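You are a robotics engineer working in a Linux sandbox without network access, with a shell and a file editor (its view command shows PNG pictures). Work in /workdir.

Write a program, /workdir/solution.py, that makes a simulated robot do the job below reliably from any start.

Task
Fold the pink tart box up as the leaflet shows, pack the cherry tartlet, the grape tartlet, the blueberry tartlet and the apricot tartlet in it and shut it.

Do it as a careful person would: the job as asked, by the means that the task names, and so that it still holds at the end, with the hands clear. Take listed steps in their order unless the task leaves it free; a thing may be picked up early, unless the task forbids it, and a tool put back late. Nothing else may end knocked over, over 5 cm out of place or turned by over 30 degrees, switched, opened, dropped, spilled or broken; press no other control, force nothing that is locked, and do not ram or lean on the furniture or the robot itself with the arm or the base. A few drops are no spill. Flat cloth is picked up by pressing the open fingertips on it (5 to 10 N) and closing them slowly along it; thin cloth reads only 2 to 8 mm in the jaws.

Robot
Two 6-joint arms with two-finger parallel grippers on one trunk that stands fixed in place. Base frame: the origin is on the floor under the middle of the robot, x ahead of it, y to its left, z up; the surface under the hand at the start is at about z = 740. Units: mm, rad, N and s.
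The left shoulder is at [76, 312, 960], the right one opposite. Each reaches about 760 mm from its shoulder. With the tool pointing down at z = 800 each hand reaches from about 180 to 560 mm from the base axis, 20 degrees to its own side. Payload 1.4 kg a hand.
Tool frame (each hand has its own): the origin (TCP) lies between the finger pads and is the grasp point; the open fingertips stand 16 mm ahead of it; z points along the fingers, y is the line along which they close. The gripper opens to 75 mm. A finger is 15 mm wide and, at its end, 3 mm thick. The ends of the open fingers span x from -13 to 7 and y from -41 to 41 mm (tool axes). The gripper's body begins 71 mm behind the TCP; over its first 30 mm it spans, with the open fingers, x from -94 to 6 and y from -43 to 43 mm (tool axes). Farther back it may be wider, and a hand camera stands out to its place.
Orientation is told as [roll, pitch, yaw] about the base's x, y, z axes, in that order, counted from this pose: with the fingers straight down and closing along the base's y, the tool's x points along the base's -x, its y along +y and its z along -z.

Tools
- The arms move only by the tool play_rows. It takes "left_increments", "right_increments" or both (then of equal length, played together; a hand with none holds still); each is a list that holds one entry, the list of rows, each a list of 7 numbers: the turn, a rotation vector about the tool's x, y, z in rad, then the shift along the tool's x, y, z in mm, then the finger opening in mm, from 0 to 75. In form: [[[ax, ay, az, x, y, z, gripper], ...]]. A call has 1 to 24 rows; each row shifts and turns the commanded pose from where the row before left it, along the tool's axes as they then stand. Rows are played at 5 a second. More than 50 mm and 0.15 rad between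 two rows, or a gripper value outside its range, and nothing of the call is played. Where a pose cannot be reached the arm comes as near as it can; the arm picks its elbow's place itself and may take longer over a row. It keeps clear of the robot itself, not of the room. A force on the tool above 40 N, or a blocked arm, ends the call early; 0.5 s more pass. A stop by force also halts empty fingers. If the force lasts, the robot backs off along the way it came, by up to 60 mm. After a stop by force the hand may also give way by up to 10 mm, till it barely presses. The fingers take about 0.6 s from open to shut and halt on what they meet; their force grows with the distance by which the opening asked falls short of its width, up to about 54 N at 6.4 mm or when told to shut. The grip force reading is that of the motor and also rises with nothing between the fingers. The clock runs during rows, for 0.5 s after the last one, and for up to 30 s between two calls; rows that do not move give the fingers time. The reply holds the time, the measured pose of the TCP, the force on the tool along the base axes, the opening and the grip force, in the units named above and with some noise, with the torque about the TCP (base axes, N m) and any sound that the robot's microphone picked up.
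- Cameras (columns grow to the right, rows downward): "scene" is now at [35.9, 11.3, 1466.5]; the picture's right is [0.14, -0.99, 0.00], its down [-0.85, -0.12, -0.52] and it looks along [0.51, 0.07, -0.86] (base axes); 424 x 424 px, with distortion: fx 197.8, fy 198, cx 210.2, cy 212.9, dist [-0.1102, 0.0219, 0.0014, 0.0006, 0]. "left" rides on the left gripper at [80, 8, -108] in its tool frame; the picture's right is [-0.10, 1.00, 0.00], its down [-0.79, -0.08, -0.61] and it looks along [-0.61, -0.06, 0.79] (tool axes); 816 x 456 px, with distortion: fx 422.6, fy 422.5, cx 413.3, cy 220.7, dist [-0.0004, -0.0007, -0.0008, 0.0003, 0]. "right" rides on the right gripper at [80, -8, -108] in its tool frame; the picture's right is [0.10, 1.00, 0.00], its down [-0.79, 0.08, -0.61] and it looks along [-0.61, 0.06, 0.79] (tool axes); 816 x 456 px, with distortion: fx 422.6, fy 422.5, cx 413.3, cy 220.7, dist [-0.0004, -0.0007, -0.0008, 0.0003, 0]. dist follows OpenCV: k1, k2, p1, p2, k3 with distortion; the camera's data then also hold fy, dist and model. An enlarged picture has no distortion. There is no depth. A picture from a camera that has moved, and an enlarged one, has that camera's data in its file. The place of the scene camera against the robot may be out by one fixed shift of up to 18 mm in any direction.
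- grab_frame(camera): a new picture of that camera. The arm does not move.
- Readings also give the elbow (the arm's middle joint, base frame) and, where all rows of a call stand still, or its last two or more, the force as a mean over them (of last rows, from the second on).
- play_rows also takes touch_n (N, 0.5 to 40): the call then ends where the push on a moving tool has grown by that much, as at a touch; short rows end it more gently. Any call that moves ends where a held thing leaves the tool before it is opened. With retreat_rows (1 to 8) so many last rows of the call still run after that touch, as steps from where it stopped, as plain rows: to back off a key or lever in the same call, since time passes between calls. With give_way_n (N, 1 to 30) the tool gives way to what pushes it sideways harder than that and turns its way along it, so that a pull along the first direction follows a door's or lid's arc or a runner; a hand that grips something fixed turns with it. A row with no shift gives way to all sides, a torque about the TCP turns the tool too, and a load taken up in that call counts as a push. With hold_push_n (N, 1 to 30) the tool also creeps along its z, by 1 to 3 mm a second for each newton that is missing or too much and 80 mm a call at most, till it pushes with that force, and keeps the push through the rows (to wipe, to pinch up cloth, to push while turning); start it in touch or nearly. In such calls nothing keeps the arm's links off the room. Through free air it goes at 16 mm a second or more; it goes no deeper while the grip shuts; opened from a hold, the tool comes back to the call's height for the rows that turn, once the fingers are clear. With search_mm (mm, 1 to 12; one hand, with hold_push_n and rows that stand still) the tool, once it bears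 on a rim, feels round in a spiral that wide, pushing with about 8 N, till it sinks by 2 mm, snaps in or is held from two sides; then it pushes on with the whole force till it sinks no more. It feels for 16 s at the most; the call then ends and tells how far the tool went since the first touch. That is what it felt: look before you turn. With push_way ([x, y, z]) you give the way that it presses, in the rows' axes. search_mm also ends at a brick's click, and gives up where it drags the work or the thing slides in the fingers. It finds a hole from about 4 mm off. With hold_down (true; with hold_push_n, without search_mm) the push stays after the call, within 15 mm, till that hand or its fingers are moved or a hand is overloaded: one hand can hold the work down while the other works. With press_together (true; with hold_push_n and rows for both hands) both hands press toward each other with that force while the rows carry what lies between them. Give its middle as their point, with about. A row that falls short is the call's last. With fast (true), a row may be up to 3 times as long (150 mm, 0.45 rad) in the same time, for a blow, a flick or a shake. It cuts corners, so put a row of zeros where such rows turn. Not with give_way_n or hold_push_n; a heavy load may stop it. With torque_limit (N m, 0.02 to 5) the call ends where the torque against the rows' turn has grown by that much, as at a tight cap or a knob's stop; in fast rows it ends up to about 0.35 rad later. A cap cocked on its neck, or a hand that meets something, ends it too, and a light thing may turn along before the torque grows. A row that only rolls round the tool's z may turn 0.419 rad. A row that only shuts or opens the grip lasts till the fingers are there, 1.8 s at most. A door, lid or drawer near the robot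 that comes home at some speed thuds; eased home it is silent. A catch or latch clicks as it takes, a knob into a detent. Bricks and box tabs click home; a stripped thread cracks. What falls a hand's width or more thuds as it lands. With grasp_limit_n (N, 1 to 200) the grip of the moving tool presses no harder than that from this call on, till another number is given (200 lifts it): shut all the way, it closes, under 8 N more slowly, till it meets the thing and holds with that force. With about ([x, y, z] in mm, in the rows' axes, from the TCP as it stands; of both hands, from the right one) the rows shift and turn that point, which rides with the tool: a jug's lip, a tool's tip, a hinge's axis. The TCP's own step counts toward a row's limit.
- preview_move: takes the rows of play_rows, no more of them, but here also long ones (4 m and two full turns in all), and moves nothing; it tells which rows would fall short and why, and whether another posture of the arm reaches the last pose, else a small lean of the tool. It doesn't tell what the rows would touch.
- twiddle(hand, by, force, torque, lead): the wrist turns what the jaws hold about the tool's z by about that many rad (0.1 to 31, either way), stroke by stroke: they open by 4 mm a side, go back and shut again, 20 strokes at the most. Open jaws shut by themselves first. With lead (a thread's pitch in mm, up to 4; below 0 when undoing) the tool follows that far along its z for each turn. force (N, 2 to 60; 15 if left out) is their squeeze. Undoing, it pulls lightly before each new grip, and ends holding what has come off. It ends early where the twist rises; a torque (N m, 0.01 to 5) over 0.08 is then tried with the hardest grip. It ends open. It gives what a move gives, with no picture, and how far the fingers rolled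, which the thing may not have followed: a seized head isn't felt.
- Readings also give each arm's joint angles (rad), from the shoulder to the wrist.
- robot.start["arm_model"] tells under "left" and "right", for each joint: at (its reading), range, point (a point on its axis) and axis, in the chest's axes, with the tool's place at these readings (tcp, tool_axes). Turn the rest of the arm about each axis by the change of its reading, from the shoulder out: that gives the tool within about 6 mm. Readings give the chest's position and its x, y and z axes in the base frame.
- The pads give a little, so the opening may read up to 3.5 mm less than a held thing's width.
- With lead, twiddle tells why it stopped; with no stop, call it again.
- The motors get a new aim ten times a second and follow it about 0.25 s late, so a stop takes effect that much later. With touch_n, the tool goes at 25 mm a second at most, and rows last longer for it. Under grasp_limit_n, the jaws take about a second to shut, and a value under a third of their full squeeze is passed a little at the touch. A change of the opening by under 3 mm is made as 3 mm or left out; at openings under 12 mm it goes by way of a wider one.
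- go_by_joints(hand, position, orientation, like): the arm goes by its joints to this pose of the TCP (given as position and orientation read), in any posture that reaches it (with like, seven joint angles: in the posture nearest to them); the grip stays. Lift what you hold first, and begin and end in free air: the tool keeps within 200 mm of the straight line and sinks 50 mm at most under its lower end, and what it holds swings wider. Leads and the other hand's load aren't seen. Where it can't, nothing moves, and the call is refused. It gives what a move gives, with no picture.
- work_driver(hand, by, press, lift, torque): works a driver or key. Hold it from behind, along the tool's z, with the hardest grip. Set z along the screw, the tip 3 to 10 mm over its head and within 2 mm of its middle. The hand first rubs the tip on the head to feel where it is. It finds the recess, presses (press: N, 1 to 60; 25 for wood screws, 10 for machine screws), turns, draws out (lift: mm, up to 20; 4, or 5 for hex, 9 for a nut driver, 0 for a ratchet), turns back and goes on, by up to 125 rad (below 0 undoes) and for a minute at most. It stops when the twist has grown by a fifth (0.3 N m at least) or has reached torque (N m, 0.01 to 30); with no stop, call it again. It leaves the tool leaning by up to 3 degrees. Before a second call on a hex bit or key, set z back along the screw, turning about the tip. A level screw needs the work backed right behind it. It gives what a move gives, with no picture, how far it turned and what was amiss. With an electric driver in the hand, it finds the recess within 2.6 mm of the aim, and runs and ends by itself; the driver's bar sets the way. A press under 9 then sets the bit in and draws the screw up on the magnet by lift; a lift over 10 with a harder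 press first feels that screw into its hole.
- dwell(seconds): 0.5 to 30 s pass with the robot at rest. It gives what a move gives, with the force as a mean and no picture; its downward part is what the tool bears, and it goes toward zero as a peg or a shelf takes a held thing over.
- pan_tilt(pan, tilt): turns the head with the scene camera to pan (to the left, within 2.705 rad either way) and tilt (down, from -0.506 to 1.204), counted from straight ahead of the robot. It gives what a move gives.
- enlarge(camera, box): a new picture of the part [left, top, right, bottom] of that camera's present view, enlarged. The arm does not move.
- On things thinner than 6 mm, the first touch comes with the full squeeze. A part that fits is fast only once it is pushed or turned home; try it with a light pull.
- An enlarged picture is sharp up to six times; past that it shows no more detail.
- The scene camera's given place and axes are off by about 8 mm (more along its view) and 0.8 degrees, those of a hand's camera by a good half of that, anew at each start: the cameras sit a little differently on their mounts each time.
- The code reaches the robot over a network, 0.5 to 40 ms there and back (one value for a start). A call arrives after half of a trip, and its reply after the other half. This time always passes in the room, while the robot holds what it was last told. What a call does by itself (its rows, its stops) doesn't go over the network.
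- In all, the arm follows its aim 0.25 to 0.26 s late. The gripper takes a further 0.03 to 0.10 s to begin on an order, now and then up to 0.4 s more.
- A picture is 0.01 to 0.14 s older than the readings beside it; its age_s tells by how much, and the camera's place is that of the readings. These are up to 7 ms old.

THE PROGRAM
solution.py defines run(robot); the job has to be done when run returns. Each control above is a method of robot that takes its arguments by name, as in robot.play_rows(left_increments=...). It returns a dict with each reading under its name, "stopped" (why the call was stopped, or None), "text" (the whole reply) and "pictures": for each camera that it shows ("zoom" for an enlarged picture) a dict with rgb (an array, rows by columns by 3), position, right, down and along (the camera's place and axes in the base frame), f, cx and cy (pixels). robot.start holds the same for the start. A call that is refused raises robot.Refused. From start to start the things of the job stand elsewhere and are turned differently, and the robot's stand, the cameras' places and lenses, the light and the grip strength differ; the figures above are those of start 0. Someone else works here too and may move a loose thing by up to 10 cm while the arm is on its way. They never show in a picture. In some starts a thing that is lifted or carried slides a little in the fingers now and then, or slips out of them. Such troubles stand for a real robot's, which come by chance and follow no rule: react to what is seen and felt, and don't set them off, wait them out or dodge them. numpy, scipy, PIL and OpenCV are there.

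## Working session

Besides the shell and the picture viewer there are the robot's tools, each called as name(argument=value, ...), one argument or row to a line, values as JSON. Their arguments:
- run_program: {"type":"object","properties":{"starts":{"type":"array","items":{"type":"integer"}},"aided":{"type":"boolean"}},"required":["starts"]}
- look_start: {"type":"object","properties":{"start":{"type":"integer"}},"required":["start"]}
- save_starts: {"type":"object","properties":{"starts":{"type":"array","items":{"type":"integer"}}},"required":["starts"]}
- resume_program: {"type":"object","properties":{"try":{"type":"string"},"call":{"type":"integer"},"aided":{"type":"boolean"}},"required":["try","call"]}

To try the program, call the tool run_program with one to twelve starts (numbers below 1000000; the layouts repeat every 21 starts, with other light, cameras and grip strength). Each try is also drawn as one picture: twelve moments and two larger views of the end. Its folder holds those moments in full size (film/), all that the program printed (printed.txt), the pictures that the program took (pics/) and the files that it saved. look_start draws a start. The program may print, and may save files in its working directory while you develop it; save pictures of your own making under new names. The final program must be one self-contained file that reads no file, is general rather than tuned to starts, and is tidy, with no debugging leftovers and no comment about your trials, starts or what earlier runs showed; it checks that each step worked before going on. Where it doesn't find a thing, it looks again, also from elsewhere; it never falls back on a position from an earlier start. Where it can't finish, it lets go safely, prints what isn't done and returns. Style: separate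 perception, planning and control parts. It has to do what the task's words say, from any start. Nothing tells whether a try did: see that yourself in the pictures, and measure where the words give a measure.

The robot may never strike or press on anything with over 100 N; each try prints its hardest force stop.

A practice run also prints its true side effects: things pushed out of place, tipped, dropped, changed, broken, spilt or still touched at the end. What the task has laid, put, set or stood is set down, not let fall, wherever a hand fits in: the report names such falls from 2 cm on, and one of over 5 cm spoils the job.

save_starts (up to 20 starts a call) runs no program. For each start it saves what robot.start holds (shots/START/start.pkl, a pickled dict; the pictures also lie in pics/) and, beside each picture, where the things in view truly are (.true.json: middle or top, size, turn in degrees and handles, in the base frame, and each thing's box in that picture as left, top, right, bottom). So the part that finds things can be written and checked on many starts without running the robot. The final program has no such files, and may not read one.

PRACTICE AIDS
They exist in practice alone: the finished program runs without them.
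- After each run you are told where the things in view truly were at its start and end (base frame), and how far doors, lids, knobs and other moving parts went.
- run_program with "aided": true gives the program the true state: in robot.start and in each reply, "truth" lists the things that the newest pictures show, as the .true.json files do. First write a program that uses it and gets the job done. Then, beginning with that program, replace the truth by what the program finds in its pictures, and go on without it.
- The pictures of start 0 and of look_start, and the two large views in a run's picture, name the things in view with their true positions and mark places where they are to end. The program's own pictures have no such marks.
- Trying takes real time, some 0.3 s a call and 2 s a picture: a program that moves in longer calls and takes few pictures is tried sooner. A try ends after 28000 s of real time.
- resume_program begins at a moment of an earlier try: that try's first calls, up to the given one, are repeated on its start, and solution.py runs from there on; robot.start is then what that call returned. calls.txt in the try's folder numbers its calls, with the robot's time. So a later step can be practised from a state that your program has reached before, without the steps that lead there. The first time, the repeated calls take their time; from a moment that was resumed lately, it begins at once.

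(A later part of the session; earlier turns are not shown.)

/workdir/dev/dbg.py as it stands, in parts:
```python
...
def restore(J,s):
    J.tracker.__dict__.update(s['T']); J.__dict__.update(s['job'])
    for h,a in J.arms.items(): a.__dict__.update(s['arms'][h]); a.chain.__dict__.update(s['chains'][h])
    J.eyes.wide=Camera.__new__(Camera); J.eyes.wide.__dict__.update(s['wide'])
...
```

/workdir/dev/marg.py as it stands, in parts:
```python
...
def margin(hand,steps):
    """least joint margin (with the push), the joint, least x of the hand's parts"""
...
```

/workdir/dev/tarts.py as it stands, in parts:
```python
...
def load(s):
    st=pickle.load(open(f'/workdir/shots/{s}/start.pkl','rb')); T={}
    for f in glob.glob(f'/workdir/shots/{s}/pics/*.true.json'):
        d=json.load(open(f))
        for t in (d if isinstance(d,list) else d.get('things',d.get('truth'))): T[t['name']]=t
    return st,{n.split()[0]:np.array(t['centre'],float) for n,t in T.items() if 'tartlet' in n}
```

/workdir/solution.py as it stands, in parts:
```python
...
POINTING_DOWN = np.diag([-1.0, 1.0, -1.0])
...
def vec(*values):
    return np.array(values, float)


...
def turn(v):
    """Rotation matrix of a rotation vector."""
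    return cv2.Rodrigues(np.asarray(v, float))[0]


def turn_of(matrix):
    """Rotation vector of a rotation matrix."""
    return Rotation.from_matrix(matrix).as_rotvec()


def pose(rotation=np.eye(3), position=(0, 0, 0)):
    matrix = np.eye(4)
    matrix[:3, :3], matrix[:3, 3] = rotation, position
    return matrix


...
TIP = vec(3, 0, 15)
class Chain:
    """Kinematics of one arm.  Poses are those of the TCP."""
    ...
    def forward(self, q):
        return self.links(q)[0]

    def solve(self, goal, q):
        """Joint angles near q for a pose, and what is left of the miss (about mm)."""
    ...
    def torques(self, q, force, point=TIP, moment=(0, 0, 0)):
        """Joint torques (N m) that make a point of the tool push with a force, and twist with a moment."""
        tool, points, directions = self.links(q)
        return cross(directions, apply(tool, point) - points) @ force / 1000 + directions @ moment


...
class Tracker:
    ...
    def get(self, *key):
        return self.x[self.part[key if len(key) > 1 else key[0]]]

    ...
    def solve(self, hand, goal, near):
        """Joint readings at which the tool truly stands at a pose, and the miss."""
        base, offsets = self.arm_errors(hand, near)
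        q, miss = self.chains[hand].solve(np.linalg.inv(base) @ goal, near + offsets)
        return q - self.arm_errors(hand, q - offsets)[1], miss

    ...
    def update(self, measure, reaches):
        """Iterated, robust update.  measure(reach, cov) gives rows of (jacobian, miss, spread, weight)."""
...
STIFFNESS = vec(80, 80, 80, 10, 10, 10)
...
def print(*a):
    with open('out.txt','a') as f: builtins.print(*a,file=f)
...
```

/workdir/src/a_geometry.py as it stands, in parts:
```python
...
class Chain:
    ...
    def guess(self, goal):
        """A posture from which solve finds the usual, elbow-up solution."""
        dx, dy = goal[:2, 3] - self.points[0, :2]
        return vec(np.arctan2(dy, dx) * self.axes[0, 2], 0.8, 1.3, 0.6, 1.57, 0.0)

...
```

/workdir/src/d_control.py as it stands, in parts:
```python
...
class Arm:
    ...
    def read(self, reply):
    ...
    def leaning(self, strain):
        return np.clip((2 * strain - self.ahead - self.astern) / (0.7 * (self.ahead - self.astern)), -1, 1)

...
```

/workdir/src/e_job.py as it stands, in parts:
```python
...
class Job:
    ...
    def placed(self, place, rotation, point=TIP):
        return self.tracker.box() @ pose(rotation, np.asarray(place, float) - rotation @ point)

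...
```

```bash
cd /workdir; for s in 2 4 5 6 13 14 18 19; do echo "--- $s"; grep -E "FAILED|cut short" runs/066_start$s/out.txt | cut -c1-260; grep "== CP" runs/066_start$s/out.txt | awk '{printf "%s %s %s, ",$3,$4,$5}'; echo; done
```

```text
--- 2
far side: a move was cut short (stopped in row 7 (right hand): the held thing left the tool; the commanded pose is now the measured one)
FAILED the right arm cannot reach [ 542. -214.  830.] ['exp:2080', 'sides2:2041', 'press_side:1571', 'travel:1268']
30 t=44 prep, 127 t=224 sides, 
--- 4
FAILED a move was cut short (stopped in row 1 (left hand): the held thing left the tool; the commanded pose is now the measured one) ['exp:2080', 'roll:2052', 'roll_front:1666', 'follow:1332', 'move:1316', 'dplay:1975', 'play:1302']
30 t=44 prep, 97 t=170 sides, 143 t=234 sides2, 195 t=308 ears, 229 t=348 pre, 
--- 5
FAILED a move was cut short (row 4 (row 4: the arm would meet the robot's body; short by 3.0 mm and 0.0 rad)) ['exp:2080', 'ears:2046', 'turn_ear:1609', 'move:1316', 'dplay:1975', 'play:1302']
37 t=56 prep, 112 t=198 sides, 241 t=338 sides2, 
--- 6
FAILED roll ['exp:2080', 'roll:2053']
37 t=56 prep, 122 t=212 sides, 165 t=274 sides2, 218 t=348 ears, 248 t=385 pre, 
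--- 13
FAILED the right arm cannot reach [ 532. -215.  830.] ['exp:2080', 'sides2:2041', 'press_side:1571', 'travel:1268']
37 t=56 prep, 112 t=195 sides, 
--- 14
far side: a move was cut short (stopped in row 4 (right hand): the arm was blocked (hand on something outside); the commanded pose is now the measured one)
FAILED the right arm cannot reach [ 530. -208.  830.] ['exp:2080', 'sides2:2041', 'press_side:1571', 'travel:1268']
37 t=55 prep, 113 t=199 sides, 
--- 18
FAILED a move was cut short (stopped in row 1 (left hand): the held thing left the tool; the commanded pose is now the measured one) ['exp:2080', 'roll:2052', 'roll_front:1666', 'follow:1332', 'move:1316', 'dplay:1975', 'play:1302']
30 t=45 prep, 96 t=169 sides, 165 t=257 sides2, 217 t=331 ears, 249 t=370 pre, 
--- 19
cherry tartlet: a move was cut short (stopped in row 5 (left hand): the held thing left the tool; the commanded pose is now the measured one)
apricot tartlet: a move was cut short (stopped in row 6 (left hand): the held thing left the tool; the commanded pose is now the measured one)
44 t=65 prep, 115 t=190 sides, 164 t=256 sides2, 236 t=350 ears, 274 t=392 pre, 309 t=437 roll, 320 t=455 rim, 360 t=508 bears, 441 t=661 wings, 470 t=712 flap, 499 t=750 carry, 508 t=773 near, 654 t=980 pack, 685 t=1017 lower, 703 t=1034 tuck, 711 t=1051 press, 
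```

```bash
cd /workdir; f() { cut -c1-${1:-150} | grep -v " leave " ; }; awk '/== CP 37/,/END/' runs/066_start14/out.txt | f 140 | sed -n '16,62p'
```

```text
#59 tilt_up r[-57 -0 4][-131 -0 2] e[-1 -0 1] F[-5 -1 18] g75/0 | (394,-186,1)y1 
#60 tilt_up r[-57 -0 4][-125 -1 3] e[-1 -1 1] F[-4 0 21] g68/10 | (393,-186,1)y1 
#61 tilt_up r[-60 1 5][-120 0 14] e[-1 0 2] F[-3 -0 21] g60/8 | (394,-186,1)y1 NS=44 
#62 tilt_up r[-62 2 6][-113 1 22] e[-3 2 2] F[-3 -1 24] g54/6 | NS=59 
#63 tilt_up r[-65 3 6][-102 2 26] e[-4 2 1] F[-2 -0 22] g42/2 | NS=81 
#64 tilt_up r[-65 3 6][-87 3 23] e[-4 3 0] F[-5 0 24] g28/0 | NS=105 
  look#68 r 0.89 105 err(0,-2,0) NS=57/57 score
#69 fold_over r[-41 -1 5][-116 -1 3] e[-2 -1 1] F[-3 -0 18] g74/0 | (394,-186,1)y1 
#70 fold_over r[-51 1 7][-69 1 16] e[-11 1 4] F[2 1 17] g20/4 | NS=135 NFE=-2 NBE=-2 
#72 fold_over r[-50 1 7][-91 1 32] e[-10 1 4] F[1 1 16] g48/0 | NS=92 NFE=-1 NBE=-1 
  look#75 r 0.93 79 err(0,-2,0) NS=77/78 score
  look#77 r 0.77 80 err(1,-2,0) 
#78 prise r[71 3 4][139 3 1] e[2 3 1] F[-10 -2 17] g69/0 | 
#79 prise r[79 3 4][129 4 1] e[1 3 1] F[-5 -0 18] g50/15 | (394,-186,1)y1 
#80 prise r[84 3 4][129 3 1] e[3 3 0] F[-3 -0 20] g44/7 | 
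#81 prise r[81 1 6][114 1 36] e[-3 1 1] F[-2 -0 16] g44/16 | FS=45 
  look#84 r 0.79 83 err(1,-1,1) FS=14/14 score
#85 tilt_up r[62 1 4][137 1 3] e[3 1 1] F[-1 -2 19] g75/0 | (394,-186,1)y1 
#86 tilt_up r[64 1 4][129 1 3] e[3 1 1] F[4 0 17] g65/6 | FS=15 
#87 tilt_up r[65 1 5][126 0 13] e[0 1 1] F[4 1 17] g61/5 | FS=27 
#88 tilt_up r[70 1 5][122 0 22] e[4 1 1] F[2 0 18] g55/6 | FS=40 
#89 tilt_up r[78 0 5][117 -1 27] e[10 -0 1] F[6 -2 9] g45/5 | (392,-186,1)y1 FS=47 
#90 tilt_up r[77 -1 4][111 -2 32] e[13 -1 2] F[8 -1 6] g44/9 | FS=56 
  look#94 r 0.80 83 err(2,-1,1) FS=28/28 score
#95 tilt_up r[56 1 4][131 -0 2] e[1 0 1] F[-2 -1 20] g75/0 | (392,-186,1)y0 
#96 tilt_up r[58 1 4][123 0 2] e[1 1 1] F[2 -1 17] g65/7 | 
#97 tilt_up r[63 1 4][119 -0 13] e[1 0 1] F[1 -0 17] g57/5 | FS=44 
#98 tilt_up r[72 1 5][115 0 20] e[9 1 1] F[4 -0 15] g46/4 | FS=57 
#99 tilt_up r[76 0 4][110 -1 24] e[16 -0 1] F[8 -1 10] g39/6 | FS=65 
#101 press_again l[-6 170 1] e[-5 1 -2] F[1 0 19] g0/37 | FS=85 
#101 tilt_up r[81 2 16][102 1 33] e[-1 1 -1] F[0 0 1] g27/5 | 
far side: a move was cut short (stopped in row 4 (right hand): the arm was blocked (hand on something outside); the commanded pose is now th
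#102 get_clear r[76 6 89][111 5 120] e[2 4 0] F[-0 0 -2] g47/0 | (392,-186,2)y0 FS=44 
  look#105 r 0.69 73 err(3,-1,1) FS=43/44 score
#106 fold_over r[50 2 4][125 2 2] e[2 2 1] F[4 0 20] g75/0 | (392,-186,1)y0 
#107 fold_over r[56 -1 4][73 -1 13] e[9 -1 0] F[-1 -1 16] g20/0 | FS=118 
#109 fold_over r[56 1 4][88 0 25] e[8 0 1] F[3 -1 10] g38/0 | FS=98 
  look#112 r 0.68 71 err(3,-3,1) FS=67/68 score
#113 let_go l[-8 170 72] e[1 -2 -4] F[-1 -0 -3] g0/37 | (391,-186,2)y1 
== CP 113 t=199 sides | (391,-186,2)y1 NS=78 FS=68 NFE=-1 
#116 hold l[-9 58 1] e[-9 -2 -2] F[-2 4 17] g0/37 | (391,-186,1)y1 
  look#118 r 0.51 52 err(4,-2,0) 
#119 press_side r[-119 -20 31] e[-6 0 -3] F[0 1 2] g0/41 | 
#120 press_side r[-101 -20 34] e[2 -0 -0] F[-3 1 1] g0/42 | NS=81 
#121 press_side r[-91 -20 38] e[-0 0 -1] F[-5 -0 0] g0/41 | NS=93 
#122 press_side r[-81 -19 37] e[-2 1 -3] F[-5 1 1] g0/41 | NS=105 
#123 press_side r[-70 -21 37] e[-0 -1 -1] F[-6 1 2] g0/41 | NS=121 
```

```bash
cd /workdir; awk '/== CP 248/,/END/' runs/066_start6/out.txt | cut -c1-170 | tail -22; awk '/== CP 229/,/END/' runs/066_start4/out.txt | cut -c1-150 | tail -9;  awk '/== CP 274/,/== CP 320/' runs/066_start19/out.txt | cut -c1-170 | tail -22
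```

```text
#265 roll_front l[0 55 69][0 92 30] e[0 -0 -3] F[-5 7 4] g54/0 | FFE=92 rim=50 
#266 roll_front l[0 53 64][-0 95 30] e[-0 2 -1] F[1 3 -0] g54/0 | rim=62 
#267 roll_front l[-1 50 57][-1 93 32] e[-1 1 -0] F[1 2 1] g51/1 | FS=88 FFE=93 rim=75 inner=12 
#268 roll_front l[-1 48 52][-1 95 32] e[-1 2 1] F[-0 3 2] g51/0 | FS=89 rim=86 
#269 roll_front l[-2 43 43][-3 88 30] e[-2 -3 0] F[-3 6 5] g47/0 | NS=90 FS=90 rim=96 
#270 roll_front l[-2 43 40][-2 86 32] e[-2 -4 5] F[-3 5 5] g44/0 | rim=98 inner=14 
#271 roll_front l[-2 43 34][-1 86 30] e[-2 -5 7] F[-5 7 6] g44/1 | FFE=92 inner=21 
#272 roll_front l[-1 42 27][-1 86 23] e[-1 -5 -0] F[-2 2 6] g44/1 | inner=30 
#273 roll_front l[1 50 20][1 87 17] e[1 -4 -1] F[-6 6 4] g37/0 | FFE=90 inner=44 
#274 roll_front l[2 57 18][2 86 17] e[2 -3 3] F[-6 6 4] g29/1 | inner=54 
squeeze 12 24.4 11.9 (393,-189,1)y-4 NS=90 FS=90 NFE=90 FFE=90 NBE=-18 FBE=-14 front=90 rim=96 inner=62  None
squeeze 22 23.8 17.5 (393,-189,1)y-4 NS=90 FS=90 NFE=90 FFE=90 NBE=-18 FBE=-14 front=90 rim=94 inner=65  None
squeeze 35 16.5 26.6 (393,-189,1)y-4 NS=90 FS=90 NFE=90 FFE=90 NBE=-18 FBE=-14 front=90 rim=74 inner=95  None
squeeze 50 8.6 34.0 (393,-190,1)y-4 NS=90 FS=90 NFE=90 FFE=90 NBE=-18 FBE=-14 front=90 rim=68 inner=112  None
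#280 seat_tabs l[0 78 14][0 86 14] e[-2 1 5] F[-4 4 23] g9/33 | 
#281 seat_tabs l[1 77 17][1 86 17] e[1 -0 3] F[4 -5 4] g9/33 | 
open (393,-190,1)y-4 NS=90 FS=90 NFE=90 FFE=90 NBE=-18 FBE=-14 front=89 rim=71 inner=96 
#283 roll_front l[-4 66 79][-4 96 78] e[-4 -2 -1] F[-1 1 -2] g30/0 | NFE=88 FFE=88 front=52 rim=56 inner=64 
#284 let_go r[4 -33 79] e[3 2 1] F[1 0 -1] g0/39 | (393,-190,2)y-4 
  look#285 l 0.47 25 err(3,-3,-0) 
FAILED roll ['exp:2080', 'roll:2053']
END 285 430.5 (393,-190,2)y-4 NS=90 FS=90 NFE=88 FFE=88 NBE=-18 FBE=-14 front=52 rim=56 inner=64 
#248 roll_front l[-1 48 60][-1 91 33] e[-1 -1 2] F[1 2 1] g51/0 | rim=72 
#249 roll_front l[-1 48 55][-1 95 35] e[-1 2 4] F[-4 5 5] g51/0 | FS=88 rim=79 
#250 roll_front l[-3 47 43][-3 92 30] e[-3 1 -0] F[-4 6 4] g47/0 | FS=90 NFE=92 FFE=94 rim=96 inner=11 
#251 roll_front l[-3 46 40][-2 90 32] e[-2 -1 5] F[-5 7 4] g44/1 | NFE=90 FFE=93 rim=98 inner=13 
#252 roll_front l[-2 46 34][-2 90 29] e[-2 -2 6] F[-5 8 6] g44/1 | inner=21 
#254 press_again r[1 -36 2] e[0 -1 -1] F[1 -2 23] g0/40 | FFE=92 inner=38 
#254 roll_front l[-0 52 24][-0 89 22] e[-1 -1 -0] F[1 0 0] g37/2 | 
FAILED a move was cut short (stopped in row 1 (left hand): the held thing left the tool; the commanded pose is now the measured one) ['exp:2080', 'rol
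END 254 377.0 (411,-195,1)y-2 NS=90 FS=90 NFE=90 FFE=92 NBE=-17 FBE=-14 front=90 rim=98 inner=38 
#295 roll_front l[-3 44 34][-2 88 30] e[-2 -3 7] F[-5 8 7] g44/0 | FFE=92 inner=19 
#296 roll_front l[-2 44 28][-2 88 25] e[-2 -3 1] F[-4 5 6] g44/1 | inner=26 
#297 roll_front l[1 51 21][1 88 19] e[1 -2 1] F[-6 7 5] g37/1 | FFE=90 inner=39 
#298 roll_front l[2 57 17][2 88 17] e[2 -3 3] F[-5 8 4] g32/1 | inner=50 
squeeze 12 24.4 12.2 (398,-196,1)y-3 NS=90 FS=90 NFE=90 FFE=90 NBE=-20 FBE=-14 front=90 rim=96 inner=61  None
squeeze 22 23.8 17.7 (398,-196,1)y-3 NS=90 FS=90 NFE=90 FFE=90 NBE=-20 FBE=-14 front=90 rim=94 inner=64  None
squeeze 35 19.1 31.1 (398,-196,1)y-3 NS=90 FS=90 NFE=90 FFE=90 NBE=-20 FBE=-14 front=90 rim=80 inner=84  None
squeeze 50 8.6 43.7 (398,-197,1)y-3 NS=90 FS=90 NFE=90 FFE=90 NBE=-20 FBE=-14 front=90 rim=70 inner=110  None
   SOUND 304 heard: click, click ['heard']
#304 seat_tabs l[1 80 5][1 90 6] e[-0 1 -3] F[-2 1 20] g10/12 | rim=80 inner=100 
#305 seat_tabs l[3 79 7][2 88 7] e[2 -1 1] F[3 -4 8] g9/11 | 
open (398,-197,1)y-3 NS=90 FS=90 NFE=90 FFE=90 NBE=-20 FBE=-14 front=90 rim=80 inner=99 
#307 roll_front l[0 69 79][0 99 79] e[0 1 -1] F[-0 0 -2] g30/0 | 
#308 let_go r[-0 -35 79] e[2 2 1] F[-0 1 -2] g0/41 | (398,-197,2)y-3 
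  look#309 l 0.62 30 err(6,-0,-0) 
== CP 309 t=437 roll | (398,-197,2)y-3 NS=90 FS=90 NFE=90 FFE=90 NBE=-20 FBE=-14 front=90 rim=80 inner=99 
  look#312 r 0.67 35 err(5,-1,-0) 
#313 press_rim r[37 76 64][-38 76 63] e[-0 -1 2] F[0 0 1] g75/0 | 
#318 press_rim r[-36 78 53][39 78 54] e[2 1 1] F[2 0 12] g75/0 | (398,-197,1)y-3 rim=81 inner=98 
#319 press_rim r[-37 77 51][38 77 51] e[1 0 -1] F[2 -1 23] g75/0 | front=90 rim=90 inner=89 
#320 let_go r[-34 77 128][41 77 129] e[3 -1 2] F[0 1 -2] g75/0 | (397,-197,1)y-3 front=89 
== CP 320 t=455 rim | (397,-197,1)y-3 NS=90 FS=90 NFE=90 FFE=90 NBE=-20 FBE=-14 front=89 rim=90 inner=89 
```

```bash
cd /workdir; cat > tmp/f.py <<'E'
import sys,pickle,runpy,numpy as np
G=runpy.run_path('/workdir/solution.py'); globals().update({k:v for k,v in G.items() if k!='print'})
np.set_printoptions(precision=2,suppress=True,linewidth=200)
run_,a,b=sys.argv[1],int(sys.argv[2]),int(sys.argv[3]); hand=sys.argv[4] if len(sys.argv)>4 else 'right'
import glob
L=pickle.load(open(f'runs/{run_}/log.pkl','rb')); cp=pickle.load(open(sorted(glob.glob(f'runs/{run_}/cp*.pkl'))[0],'rb'))
ch=Chain.__new__(Chain); ch.__dict__.update(cp['chains'][hand]); A=cp['arms'][hand]; print(A['ahead']*100,A['astern']*100)
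prev=None
for n in range(a-1,b+1):
    r=L[n-1][2]
    if hand+'_position' not in r: continue
    q=ch.solve(pose(Rotation.from_euler('xyz',r[hand+'_orientation']).as_matrix()@POINTING_DOWN,r[hand+'_position']),vec(*r[hand+'_joint angles'])[Chain.USED])[0]
    F,Mo=vec(*r[hand+'_contact_force']),vec(*r[hand+'_wrist_torque'])
    st=-ch.torques(q,F,vec(0,0,0),Mo)/STIFFNESS
    if prev is not None:
        dq=q-prev; fr=np.where(dq>0.003,A['ahead'],np.where(dq<-0.003,A['astern'],0))
        Jm=np.array([ch.torques(q,e[:3],TIP,e[3:]) for e in np.eye(6)]).T
        w=np.linalg.solve(Jm,(st-fr)*STIFFNESS)
        print(n,'dq',(dq*100).round(1),'strain',(st*100).round(1),'push',w[:3].round(0),w[3:].round(2),'q',q[1:4].round(2))
    prev=q
E
python3 tmp/f.py 066_start14 85 90; python3 tmp/f.py 066_start14 95 99;  python3 tmp/f.py 066_start14 59 64
```

```text
[0.33 2.08 0.63 1.23 1.45 1.27] [-0.53 -2.27 -1.9  -1.22 -1.44 -1.38]
86 dq [ 0.1 -0.9  1.7 -0.7 -0.1  0.9] strain [ 0.2  9.1  5.1 -2.1 -6.2  2.8] push [  8.   4. -20.] [-1.21  2.47 -0.49] q [1.02 1.22 0.98]
87 dq [  2.1 -14.5  27.1 -27.1   5.8   2.2] strain [-0.2  9.3  5.7  3.1 -6.2  2.9] push [  6.   2. -21.] [-0.84  1.83 -0.45] q [0.87 1.49 0.7 ]
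88 dq [  2.3 -12.6  27.  -32.1   6.    1.2] strain [ 0.1  9.   5.5  7.1 -7.8  3. ] push [  6.   2. -21.] [-0.8  1.3 -0.4] q [0.74 1.76 0.38]
89 dq [  2.6  -6.9  22.  -32.7   7.4   0.8] strain [  1.9   5.8   5.1  16.1 -11.    4.9] push [  1.   4. -14.] [-0.64  1.01 -0.43] q [0.68 1.98 0.06]
90 dq [  2.7  -2.1  17.9 -31.2   6.7  -0.5] strain [ 1.4  4.5  5.  18.1 -6.3  4.7] push [ -1.   3. -12.] [-0.56  0.39 -0.67] q [ 0.65  2.16 -0.26]
[0.33 2.08 0.63 1.23 1.45 1.27] [-0.53 -2.27 -1.9  -1.22 -1.44 -1.38]
96 dq [ 0.1 -0.6  1.1 -0.  -0.5  0.4] strain [ 0.7  8.5  3.9 -8.6 -7.5  0.7] push [  9.   5. -20.] [-1.24  2.27 -0.35] q [1.   1.25 0.97]
97 dq [  2.6 -15.3  28.7 -29.5   6.8   2.6] strain [ 0.5  8.3  4.4 -1.4 -7.4  1.3] push [  8.   3. -20.] [-0.91  1.91 -0.38] q [0.85 1.53 0.67]
98 dq [  2.2 -12.2  27.2 -33.9   5.8   0.5] strain [ 0.8  8.3  5.8 11.5 -9.7  3.9] push [  4.   3. -19.] [-0.76  1.37 -0.41] q [0.73 1.81 0.34]
99 dq [  2.5  -6.1  21.8 -33.1   7.    0.3] strain [ 1.7  6.8  6.4 21.6 -9.9  6.3] push [ -1.   4. -15.] [-0.73  0.87 -0.63] q [0.67 2.02 0.  ]
[0.33 2.08 0.63 1.23 1.45 1.27] [-0.53 -2.27 -1.9  -1.22 -1.44 -1.38]
60 dq [-0.2  0.9 -1.5  1.   0.6 -0.8] strain [-0.7  6.4  2.2 -7.9 -7.3 -2. ] push [ -6.  -6. -17.] [ 1.68 -1.64  0.32] q [0.48 2.25 0.46]
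61 dq [ -5.    8.7 -17.7  23.4  -8.5  -5.4] strain [ -0.3   6.6   2.1 -14.5  -7.6  -3.4] push [ -9.  -4. -18.] [ 1.28 -2.29  0.27] q [0.56 2.07 0.69]
62 dq [ -4.5  12.3 -20.   23.3  -7.3  -6.2] strain [ -0.4   7.6   1.8 -24.   -4.5  -3.7] push [ -9.  -3. -21.] [ 0.94 -2.42  0.01] q [0.69 1.87 0.92]
63 dq [ -4.4  14.7 -21.6  22.4  -6.5  -6.3] strain [ -0.3   7.1   1.2 -28.6  -1.7  -5.5] push [-11.  -4. -18.] [ 0.94 -2.9  -0.03] q [0.84 1.65 1.15]
64 dq [ -2.7  17.5 -24.4  22.6  -3.4  -5.6] strain [ -0.8   7.3  -0.2 -44.4   2.1  -7.8] push [-11.  -5. -20.] [ 0.9  -3.3  -0.14] q [1.01 1.41 1.37]
```

```bash
cd /workdir; cat > tmp/f.py <<'E'
import sys,pickle,runpy,numpy as np,glob
G=runpy.run_path('/workdir/solution.py'); globals().update({k:v for k,v in G.items() if k!='print'})
np.set_printoptions(precision=2,suppress=True,linewidth=200)
run_,a,b=sys.argv[1],int(sys.argv[2]),int(sys.argv[3]); hand=sys.argv[4] if len(sys.argv)>4 else 'right'
L=pickle.load(open(f'runs/{run_}/log.pkl','rb')); cps=[pickle.load(open(f,'rb')) for f in glob.glob(f'runs/{run_}/cp*.pkl')]; cp=max((c for c in cps if c['n']<a),key=lambda c:c['n'])
ch=Chain.__new__(Chain); ch.__dict__.update(cp['chains'][hand]); A=cp['arms'][hand]
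prev=None; C=ch.forward(A['command'])
for n in range(cp['n']+1,b+1):
    name,k,r=L[n-1]
    if hand+'_position' not in r: continue
    P=pose(Rotation.from_euler('xyz',r[hand+'_orientation']).as_matrix()@POINTING_DOWN,r[hand+'_position'])
    for row in k.get(hand+'_increments',[[]])[0]: C=C@pose(turn(row[:3]),row[3:6])
    if name=='go_by_joints' and k['hand']==hand: C=pose(Rotation.from_euler('xyz',k['orientation']).as_matrix()@POINTING_DOWN,k['position'])
    if r['stopped']: C=P
    if n<a-1: continue
    q=ch.solve(P,vec(*r[hand+'_joint angles'])[Chain.USED])[0]; st=ch.solve(C,q)[0]-q
    if prev is not None:
        dq=q-prev; fr=np.where(dq>0.003,A['ahead'],np.where(dq<-0.003,A['astern'],0))
        Jm=np.array([ch.torques(q,e[:3],TIP,e[3:]) for e in np.eye(6)]).T
        w=np.linalg.solve(Jm,(st-fr)*STIFFNESS); lag=np.linalg.inv(P)@C
        print(n,'dq',(dq*100).round(0),'strain',(st*100).round(1),'push',w[:3].round(0),w[3:].round(2),'lag',np.linalg.norm(lag[:3,3]).round(),np.linalg.norm(turn_of(lag[:3,:3])).round(2),'F',r[hand+'_contact_force'])
    prev=q
E
python3 tmp/f.py 066_start14 85 90; python3 tmp/f.py 066_start14 95 99;  python3 tmp/f.py 066_start14 59 64
```

```text
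86 dq [ 0. -1.  2. -1. -0.  1.] strain [  0.7   7.1   4.3 -14.   -6.2   0.6] push [  0.   1. -19.] [-0.16 -0.5   0.02] lag 47.0 0.07 F [4.0, 0.3, 16.8]
87 dq [  2. -15.  27. -27.   6.   2.] strain [ 0.6  7.3  5.6 -7.5 -5.3  1.7] push [ -3.  -1. -20.] [ 0.23 -1.4   0.2 ] lag 49.0 0.08 F [3.5, 1.2, 17.4]
88 dq [  2. -13.  27. -32.   6.   1.] strain [ 1.   8.2  4.8  3.8 -7.3  3.7] push [  5.   3. -20.] [-0.88  0.94 -0.46] lag 68.0 0.18 F [2.0, 0.3, 17.5]
89 dq [  3.  -7.  22. -33.   7.   1.] strain [ 1.6  6.2  5.2 14.2 -8.6  4.9] push [  1.   3. -15.] [-0.65  0.62 -0.4 ] lag 85.0 0.27 F [6.1, -2.0, 9.4]
90 dq [  3.  -2.  18. -31.   7.  -1.] strain [ 2.6  3.9  5.9 17.9 -6.9  4.4] push [ -7.   3. -10.] [-0.29 -0.33 -0.3 ] lag 87.0 0.28 F [7.6, -0.8, 6.0]
96 dq [ 0. -1.  1. -0. -0.  0.] strain [  0.8   6.4   5.  -15.1  -6.   -0.1] push [ -7.  -1. -19.] [ 0.41 -2.53  0.37] lag 45.0 0.07 F [1.5, -1.1, 17.1]
97 dq [  3. -15.  29. -30.   7.   3.] strain [ 0.5  7.   5.3 -6.4 -6.   1. ] push [ -1.  -1. -19.] [ 0.2  -0.92  0.21] lag 48.0 0.08 F [1.4, -0.5, 16.7]
98 dq [  2. -12.  27. -34.   6.   0.] strain [ 1.4  7.4  4.9  6.7 -7.9  4. ] push [  4.   3. -18.] [-0.81  0.86 -0.42] lag 71.0 0.21 F [3.8, -0.5, 15.4]
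99 dq [  3.  -6.  22. -33.   7.   0.] strain [ 2.4  5.1  5.7 17.2 -8.7  6. ] push [ -4.   4. -12.] [-0.5   0.22 -0.47] lag 90.0 0.29 F [7.9, -1.4, 10.4]
60 dq [-0.  1. -2.  1.  1. -1.] strain [ -1.2   7.9   2.5  -1.1 -10.2  -1.5] push [ -2.  -5. -19.] [1.04 0.09 0.03] lag 38.0 0.14 F [-4.3, 0.2, 20.9]
61 dq [ -5.   9. -18.  23.  -8.  -5.] strain [ -1.    7.9   2.7  -8.6 -10.1  -3. ] push [ -5.  -4. -19.] [ 0.99 -0.87  0.08] lag 34.0 0.11 F [-2.9, -0.4, 21.2]
62 dq [ -5.  12. -20.  23.  -7.  -6.] strain [ -1.2   8.3   1.9 -17.2  -6.5  -4.4] push [ -5.  -3. -20.] [ 0.75 -0.75 -0.09] lag 44.0 0.11 F [-3.4, -0.8, 23.7]
63 dq [ -4.  15. -22.  22.  -7.  -6.] strain [ -0.6   8.5   1.  -25.5  -2.8  -5.7] push [ -5.  -2. -21.] [ 0.33 -0.86 -0.02] lag 65.0 0.18 F [-2.5, -0.3, 21.6]
64 dq [ -3.  17. -24.  23.  -3.  -6.] strain [ -1.1   9.1  -0.5 -33.8  -1.4  -7.7] push [ -0.  -1. -21.] [ 0.1   0.14 -0.1 ] lag 91.0 0.28 F [-5.4, 0.0, 24.0]
```

```bash
cd /workdir; cat >> dev/marg.py <<'E'
def load(run,n):
    s=pickle.load(open(f'/workdir/runs/{run}/cp{n}.pkl','rb')); restore(J,s); return s
E
cat > tmp/m.py <<'E'
exec(open('/workdir/dev/marg.py').read())
for run,n in (('066_start14',113),('066_start2',127),('066_start19',115),('065_start1',105)):
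    load(run,n); print(run,T.get('box'),T.get('right','joints'),T.get('right','base'))
    for X in (131,125,115):
      for rot in (leaning(-0.2),leaning(-0.2,0.15)):
        t=J.placed((X,-20,75),rot); ch=M.arms['right'].chain; q,miss=T.solve('right',t,ch.guess(t)); print('  ',X,t[:3,3].round(),q,round(miss,1),round(ch.margin(q),2))
print(ch.low,ch.high)
E
python3 tmp/m.py; awk '/== CP 112/,/== CP 241/' runs/066_start5/out.txt | cut -c1-120 | grep -E "look|^==|FS=|NS=" | tail -50
```

```text
066_start14 [ 395.26 -188.68  740.      0.     -0.      0.02] [ 0.01  0.    0.01 -0.06 -0.01 -0.07] [-8.23 -1.86  2.3  -0.   -0.01  0.  ]
   131 [ 530. -209.  830.] [0.11 1.34 0.31 1.53 1.38 0.17] 0.0 0.01
   131 [ 527. -209.  830.] [0.11 0.98 1.   1.05 1.39 0.2 ] 0.0 0.49
   125 [ 524. -209.  830.] [0.11 1.22 0.54 1.41 1.38 0.17] 0.0 0.12
   125 [ 521. -209.  830.] [0.11 0.95 1.05 1.02 1.39 0.2 ] 0.0 0.51
   115 [ 514. -209.  830.] [0.11 1.13 0.73 1.32 1.38 0.17] 0.0 0.21
   115 [ 511. -209.  830.] [0.11 0.9  1.14 0.98 1.39 0.2 ] 0.0 0.55
066_start2 [ 407.26 -188.66  740.      0.     -0.     -0.02] [-0.01  0.01  0.01 -0.04 -0.02 -0.05] [-1.2  -1.6   2.68 -0.01 -0.02 -0.  ]
   131 [ 541. -214.  830.] [0.11 1.36 0.26 1.53 1.38 0.17] 1.3 0.01
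   131 [ 539. -214.  830.] [0.11 0.98 0.98 1.03 1.41 0.2 ] 0.0 0.5
   125 [ 535. -214.  830.] [0.11 1.24 0.5  1.41 1.38 0.17] 0.0 0.13
   125 [ 533. -214.  830.] [0.12 0.95 1.04 1.   1.41 0.2 ] 0.0 0.53
   115 [ 525. -214.  830.] [0.11 1.14 0.7  1.31 1.38 0.17] 0.0 0.23
   115 [ 523. -214.  830.] [0.12 0.9  1.13 0.96 1.41 0.21] 0.0 0.57
066_start19 [ 386.46 -186.86  740.     -0.     -0.     -0.01] [ 0.    0.01  0.   -0.02  0.02 -0.03] [ 0.3   0.07  2.6  -0.   -0.01  0.  ]
   131 [ 520. -211.  830.] [0.11 1.09 0.79 1.26 1.35 0.15] 0.0 0.28
   131 [ 518. -211.  830.] [0.11 0.87 1.18 0.93 1.37 0.18] 0.0 0.6
   125 [ 514. -211.  830.] [0.11 1.05 0.87 1.22 1.35 0.15] 0.0 0.31
   125 [ 512. -211.  830.] [0.11 0.85 1.23 0.91 1.37 0.18] 0.0 0.63
   115 [ 504. -211.  830.] [0.11 0.99 0.98 1.17 1.35 0.15] 0.0 0.37
   115 [ 502. -211.  830.] [0.12 0.8  1.31 0.87 1.37 0.18] 0.0 0.66
065_start1 [ 401.84 -187.97  740.      0.     -0.     -0.05] [-0.    0.01 -0.01  0.05  0.   -0.03] [ 3.2   1.5  -1.1  -0.01 -0.01 -0.  ]
   131 [ 534. -218.  830.] [0.09 1.15 0.65 1.26 1.36 0.17] 0.0 0.27
   131 [ 532. -218.  830.] [0.09 0.91 1.11 0.9  1.39 0.2 ] 0.0 0.64
   125 [ 528. -218.  830.] [0.09 1.1  0.75 1.21 1.36 0.17] 0.0 0.32
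   125 [ 526. -217.  830.] [0.1  0.88 1.16 0.88 1.39 0.21] 0.0 0.66
   115 [ 518. -217.  830.] [0.09 1.03 0.89 1.15 1.36 0.17] 0.0 0.39
   115 [ 516. -217.  830.] [0.1  0.83 1.24 0.84 1.39 0.21] 0.0 0.7
[-2.58 -1.54  0.03 -1.54  0.03 -2.06] [3.02 2.06 3.05 1.54 3.11 2.06]
== CP 112 t=198 sides | (385,-193,2)y1 NS=78 FS=78 NFE=-1 FFE=-1 FBE=-1 
  look#117 r 0.45 40 err(10,6,-0) 
#119 press_side r[-100 -19 36] e[2 1 1] F[-3 1 2] g0/45 | NS=81 
#120 press_side r[-90 -20 39] e[1 0 0] F[-4 1 1] g0/45 | NS=92 
#121 press_side r[-79 -20 38] e[-0 0 -1] F[-5 2 0] g0/45 | NS=105 
#122 press_side r[-71 -20 35] e[-2 0 -2] F[-6 1 1] g0/45 | NS=118 
#123 press_side r[-64 -21 31] e[-3 -1 -2] F[-6 1 2] g0/44 | NS=131 
#124 press_side r[-60 -20 28] e[-7 -0 2] F[-9 0 9] g0/44 | NS=138 NFE=-5 NBE=-5 
#125 press_side r[-58 -20 26] e[-5 -0 0] F[-9 -2 11] g0/44 | NS=141 NFE=-13 NBE=-13 
#126 press_side r[-58 -20 26] e[-4 -0 -0] F[-7 -1 12] g0/44 | NS=143 NFE=-17 NBE=-17 
#127 press_side r[-56 -20 23] e[-8 -0 5] F[-11 -5 20] g0/45 | NS=148 NFE=-28 NBE=-28 
#128 press_side r[-52 -21 16] e[-4 -1 -2] F[-12 -6 23] g0/44 | (386,-193,1)y1 NS=160 NFE=-70 NBE=-70 
#131 retrace r[-102 -20 36] e[0 0 1] F[4 -1 -2] g0/45 | NS=94 NFE=-43 NBE=-43 
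  look#133 r 0.53 58 err(9,6,-0) NS=94/94 score
  look#135 r 0.00 0 err(9,6,-0) 
#136 press_side r[109 -21 44] e[3 -1 8] F[1 -1 4] g0/45 | FS=54 
#137 press_side r[110 -20 40] e[14 -0 3] F[8 -0 2] g0/45 | FS=47 
#138 press_side r[107 -20 40] e[10 0 3] F[7 -0 3] g0/44 | FS=46 
#139 press_side r[71 -20 23] e[-25 -0 -13] F[-1 -1 1] g0/44 | FS=58 
#140 press_side r[83 -20 26] e[-13 -0 -10] F[-1 0 -2] g0/44 | FS=54 
#141 press_side r[110 -17 54] e[14 3 18] F[0 -0 -1] g0/44 | FS=60 
#142 press_side r[95 -21 49] e[10 -1 10] F[8 0 2] g0/44 | FS=68 
#146 press_side r[97 -22 45] e[12 -2 7] F[5 -4 14] g0/44 | FS=61 
#147 press_side r[10 -17 12] e[-67 3 -26] F[1 -0 -0] g0/45 | FS=62 
#166 retrace r[96 -20 40] e[-1 -0 4] F[-8 1 2] g0/45 | FS=55 
#167 press_side r[117 -21 83] e[1 -1 -4] F[-4 0 -0] g0/44 | FS=62 
  look#168 r 0.64 49 err(9,6,0) FS=61/62 score
  look#170 r 0.59 32 err(10,6,0) 
#171 press_side r[117 -23 32] e[-2 -3 4] F[-6 -2 3] g0/44 | FS=36 
#172 press_side r[117 -22 29] e[8 -2 1] F[8 -0 -0] g0/44 | FS=32 
#174 press_side r[84 -18 27] e[-16 2 -8] F[8 1 -1] g0/45 | FS=52 
#175 press_side r[99 -18 38] e[-1 2 3] F[-0 -0 -1] g0/45 | FS=49 
#176 press_side r[97 -20 33] e[-3 -0 -1] F[6 1 0] g0/45 | FS=47 
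#177 press_side r[84 -22 31] e[-6 -2 -7] F[7 -0 -1] g0/44 | FS=55 
#201 retrace r[107 -19 34] e[-3 1 6] F[-5 0 0] g0/44 | FS=39 
#202 press_side r[136 -19 80] e[6 1 2] F[4 1 1] g0/45 | FS=55 
  look#203 r 0.60 35 err(9,7,0) FS=55/55 score
  look#205 r 0.66 38 err(10,7,0) 
#206 press_side r[128 -20 32] e[4 0 8] F[-0 -1 3] g0/45 | FS=30 
#207 press_side r[122 -20 24] e[8 0 0] F[9 -0 -0] g0/44 | FS=25 
#208 press_side r[117 -19 25] e[3 1 1] F[8 -0 -0] g0/45 | FS=26 
#209 press_side r[91 -22 29] e[-13 -2 -3] F[6 0 -0] g0/45 | FS=47 
#210 press_side r[95 -19 30] e[-9 1 -2] F[3 -2 -1] g0/44 | FS=46 
#211 press_side r[107 -18 34] e[2 2 2] F[0 1 -2] g0/44 | FS=39 
#212 press_side r[96 -20 36] e[2 -0 -1] F[6 1 -2] g0/44 | FS=48 
#237 retrace r[111 -17 30] e[-3 3 6] F[-8 0 1] g0/44 | FS=32 
#238 press_side r[140 -19 77] e[6 1 3] F[-3 0 1] g0/44 | FS=48 
  look#239 r 0.00 0 err(10,7,0) FS=48/48 score
== CP 241 t=338 sides2 | (386,-194,2)y1 NS=94 FS=48 FFE=-1 FBE=-1 
```

```bash
cd /workdir; cat dev/mont.py | head -30; ls runs/066_start5 | grep -E "^o01[23]"; python3 tmp/f.py 066_start5 132 139; grep -E "^#13[2-6] |look#13" runs/066_start5/out.txt
```

```text
import sys,glob,numpy as np
from PIL import Image, ImageDraw
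def mont(fs,cols,out,scale=1.0,label=True):
    ims=[Image.open(f).convert('RGB') for f in fs]
    w=int(max(i.width for i in ims)*scale); h=int(max(i.height for i in ims)*scale)
    rows=(len(ims)+cols-1)//cols
    M=Image.new('RGB',(w*cols,h*rows))
    for k,(i,f) in enumerate(zip(ims,fs)):
        i=i.resize((int(i.width*scale),int(i.height*scale)),Image.LANCZOS)
        if label: 
            d=ImageDraw.Draw(i); t=f.split('/')[-1][:-4]; d.rectangle([0,0,6*len(t)+4,12],fill='black'); d.text((2,0),t,fill='yellow')
        M.paste(i,((k%cols)*w,(k//cols)*h))
    M.save(out)
if __name__=='__main__':
    # mont.py run pattern cols [scale] [from] [to] [out]
    a=sys.argv
    run=sorted(glob.glob(f'/workdir/runs/{a[1]}*'))[0]
    fs=sorted(glob.glob(f'{run}/pics/*{a[2]}*.png'),key=lambda f:int(f.split('/')[-1].split('_')[0]))
    lo=int(a[5]) if len(a)>5 else 1; hi=int(a[6]) if len(a)>6 else 99999
    fs=[f for f in fs if lo<=int(f.split('/')[-1].split('_')[0])<=hi]
    print([f.split('/')[-1][:-4] for f in fs])
    mont(fs,int(a[3]),'/workdir/tmp/'+(a[7] if len(a)>7 else 'a')+'.png',float(a[4]) if len(a)>4 else 1)
o0133_right.jpg
o0135_right.jpg
132 dq [  1. -28.  -2.  27.  -0.   1.] strain [ 0.4 -1.2 -0.5  1.8  0.7  0.6] push [-0. -1. -5.] [ 0.41 -0.06  0.06] lag 3.0 0.01 F [0.4, 0.9, -1.8]
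134 dq [   3.  133. -203.   89.   -6. -120.] strain [ 0.6  0.9  2.7 -2.2 -1.2 -1.6] push [-94.  -6. -21.] [  2.54 -22.53  -5.77] lag 11.0 0.03 F [-1.3, 0.7, 1.4]
136 dq [  0. -15.  46. -31.  -0.   0.] strain [ 1.   3.9  0.6 -1.2 -1.   1.1] push [31.  3. -6.] [-0.5   7.96  1.99] lag 20.0 0.04 F [0.6, -1.1, 4.0]
137 dq [ 0. -3.  7. -7. -0.  0.] strain [ 1.1 -1.8  3.2  1.2 -1.   1. ] push [-11.   1.  -2.] [ 0.07 -2.3  -0.5 ] lag 12.0 0.03 F [8.5, -0.1, 1.6]
138 dq [ 0. -0.  1.  1.  1. -0.] strain [ 1.3  1.3  4.1  5.5  1.7 -0.1] push [-13.   1.  -3.] [-0.04 -2.61 -0.57] lag 31.0 0.11 F [6.6, -0.3, 3.0]
139 dq [ 1.  3.  4.  7.  1. -0.] strain [ 0.7  1.5  1.4  1.   1.3 -1.3] push [-2.  0.  1.] [-0.01 -0.49 -0.08] lag 13.0 0.04 F [-0.6, -0.6, 1.3]
#132 press_side r[-114 -18 91] e[8 2 6] F[0 1 -2] g0/45 | 
  look#133 r 0.53 58 err(9,6,-0) NS=94/94 score
  look#135 r 0.00 0 err(9,6,-0) 
#136 press_side r[109 -21 44] e[3 -1 8] F[1 -1 4] g0/45 | FS=54 
```

```bash
cd /workdir; awk '/== CP 508/,/== CP 654/' runs/066_start19/out.txt | grep -vE "look#" | cut -c1-190 | head -64
```

```text
== CP 508 t=773 near | (377,-116,1)y-2 NS=90 FS=90 NBE=86 FBE=91 back=33 lid=-2 flap=92 NW=94 FW=90 
  tarts#510 b[315 202 773]e[-5  0  2] c[289 105 767]e[-2 -1 -4] a[397 177 767]e[-6  0 -4] g[370  80 767]e[-4 -2 -4]
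  grasp cherry [ 8.44  0.24 -0.71 -1.43]
  tarts#512 c[296 103 765]e[ 5 -3 -6] a[404 176 768]e[ 1 -1 -3] g[375  81 768]e[ 1 -1 -3]
#513 take_tartlet l[-124 191 33][-79 248 34] e[1 0 -1] F[-4 1 1] g72/0 | 
  tarts#516 c[297 102 765]e[ 6 -4 -6]
#517 take_tartlet l[-124 193 12][-80 250 13] e[1 3 2] F[0 2 7] g72/0 | 
  held 58.1 2.4 [292.0, 106.0, 762.0] inbox[-92.7 218.9  22. ] tilt0
  tarts#524 b[317 202 773]e[-5  0  2] c[290 105 767]e[-3 -2 -4] a[397 177 768]e[-7 -1 -3] g[370  81 766]e[-5 -1 -5]
  grasp cherry [ 8.44  0.24 -0.7  -1.43]
  tarts#526 c[298 102 764]e[ 5 -5 -7] a[406 175 767]e[ 2 -3 -4] g[375  81 768]e[ 0 -1 -3]
#527 take_tartlet l[-125 188 34][-81 245 33] e[-2 -2 -1] F[-2 2 1] g72/0 | 
  tarts#530 c[299 103 766]e[ 6 -4 -5]
#531 take_tartlet l[-123 193 12][-79 250 13] e[-0 2 1] F[-1 0 6] g72/0 | 
  held 50.8 2.3 [294.0, 108.0, 762.0] inbox[-90.77 220.97  22.  ] tilt0
#537 set_down_tartlet l[-101 200 48][-87 217 48] e[0 0 0] F[0 1 -0] g22/0 | 
cherry tartlet: a move was cut short (stopped in row 5 (left hand): the held thing left the tool; the commanded pose is now the measured one)
#538 get_clear l[-104 190 130][-77 221 129] e[3 -3 2] F[1 -1 -2] g42/0 | 
  tarts#541 b[317 202 773]e[-4  0  2] c[291 105 768]e[-2 -1 -3] a[397 177 769]e[-7  0 -2] g[371  80 765]e[-4 -1 -6]
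  grasp cherry [ 8.44  0.24 -0.7  -1.43]
  tarts#543 c[298 102 764]e[ 5 -4 -7] a[405 175 767]e[ 1 -2 -4] g[377  80 767]e[ 2 -1 -4]
#544 take_tartlet l[-122 191 33][-77 250 34] e[2 1 -1] F[-4 1 0] g75/0 | 
  tarts#546 c[297 104 767]e[ 4 -2 -4]
#547 take_tartlet l[-128 190 13][-82 249 12] e[-3 -0 0] F[-0 0 5] g75/0 | 
  held 42.9 5.1 [296.0, 106.0, 762.0] inbox[-88.7  219.04  22.  ] tilt0
#552 set_down_tartlet l[12 21 77][55 29 77] e[5 -6 4] F[-6 6 -0] g43/5 | 
  over [414.0, -92.0, 826.0] inbox[36.14 25.28 86.  ] tilt3
#554 set_down_tartlet l[4 29 29][46 37 28] e[-4 2 -3] F[-1 2 1] g43/5 | 
#558 set_down_tartlet l[7 25 9][49 33 9] e[-0 -3 0] F[1 -0 1] g43/5 | 
  down [408.0, -84.0, 756.0] inbox[29.86 33.06 16.  ] tilt4
#561 set_down_tartlet l[-10 38 67][64 51 68] e[1 -1 -6] F[6 -7 -0] g75/0 | 
  tarts#562 c[414 -83 761]e[ 6 -2 -1]
  set [408.0, -81.0, 753.0] inbox[29.76 36.06 13.  ] tilt0
  grasp grape [ 8.36  0.08 -0.61 -0.03]
  tarts#564 g[379  79 767]e[ 4 -2 -4] a[419 180 755]e[ 15   3 -16]
#565 take_tartlet l[-36 168 38][1 229 39] e[2 -2 1] F[-3 1 1] g72/0 | 
  tarts#568 g[380  79 767]e[ 5 -2 -4]
#569 take_tartlet l[-37 167 15][2 228 14] e[1 -3 1] F[1 -0 2] g72/0 | 
  held 43.3 5.7 [376.0, 82.0, 762.0] inbox[ -7.91 197.84  22.  ] tilt0
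#575 set_down_tartlet l[-40 5 76][-40 49 75] e[-0 -1 2] F[-5 6 -1] g43/5 | 
  over [347.0, -89.0, 822.0] inbox[-30.92  25.94  82.  ] tilt1
#577 set_down_tartlet l[-41 4 34][-42 47 34] e[-1 -2 1] F[0 0 1] g43/5 | 
#581 set_down_tartlet l[-36 5 12][-36 48 11] e[4 -1 2] F[-1 -1 1] g43/5 | 
  down [346.0, -87.0, 755.0] inbox[-31.99  27.9   15.  ] tilt0
#584 set_down_tartlet l[-44 -10 69][-46 65 69] e[-0 -0 -5] F[6 -6 -1] g75/0 | 
  tarts#585 c[413 -84 760]e[ 5 -3 -2] g[351 -87 761]e[ 6 -2 -1]
  set [345.0, -85.0, 753.0] inbox[-33.06  29.86  13.  ] tilt0
  grasp blueberry [ 7.99  0.32 -0.37 -0.7 ]
  tarts#587 a[403 178 766]e[-1  1 -5]
  tarts#590 b[318 109 768]e[-2 -2 -3] a[398 176 769]e[-6 -1 -2] g[341 -83 758]e[-4  2 -4]
  grasp blueberry [ 8.27  0.32 -0.64 -0.55]
  tarts#592 b[326 107 765]e[ 6 -4 -6] a[407 175 767]e[ 3 -2 -4]
#593 take_tartlet l[-91 193 34][-51 252 32] e[-1 -1 -2] F[-4 1 0] g72/0 | 
  tarts#596 b[325 109 766]e[ 5 -2 -5]
#597 take_tartlet l[-92 196 13][-53 256 13] e[-1 1 1] F[-0 0 5] g72/0 | 
  held 43.1 5.7 [321.0, 110.0, 762.0] inbox[-63.85 223.91  22.  ] tilt0
#602 set_down_tartlet l[-40 -55 75][-19 -17 75] e[2 -2 2] F[-5 8 -1] g43/5 | 
  over [347.0, -151.0, 821.0] inbox[-28.76 -36.03  81.  ] tilt0
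#604 set_down_tartlet l[-41 -54 35][-21 -16 35] e[0 -1 3] F[0 1 1] g43/5 | 
#608 set_down_tartlet l[-42 -51 9][-21 -13 9] e[-0 2 0] F[-2 2 1] g43/6 | 
  down [345.0, -147.0, 753.0] inbox[-30.9 -32.1  13. ] tilt0
#612 set_down_tartlet l[-68 -59 68][-32 7 68] e[-2 -1 -5] F[4 -5 -1] g75/0 | 
  tarts#613 b[ 353 -150  757]e[ 7 -4 -5] c[411 -85 755]e[ 3 -4 -7]
  set [346.0, -146.0, 753.0] inbox[-29.93 -31.06  13.  ] tilt0
```

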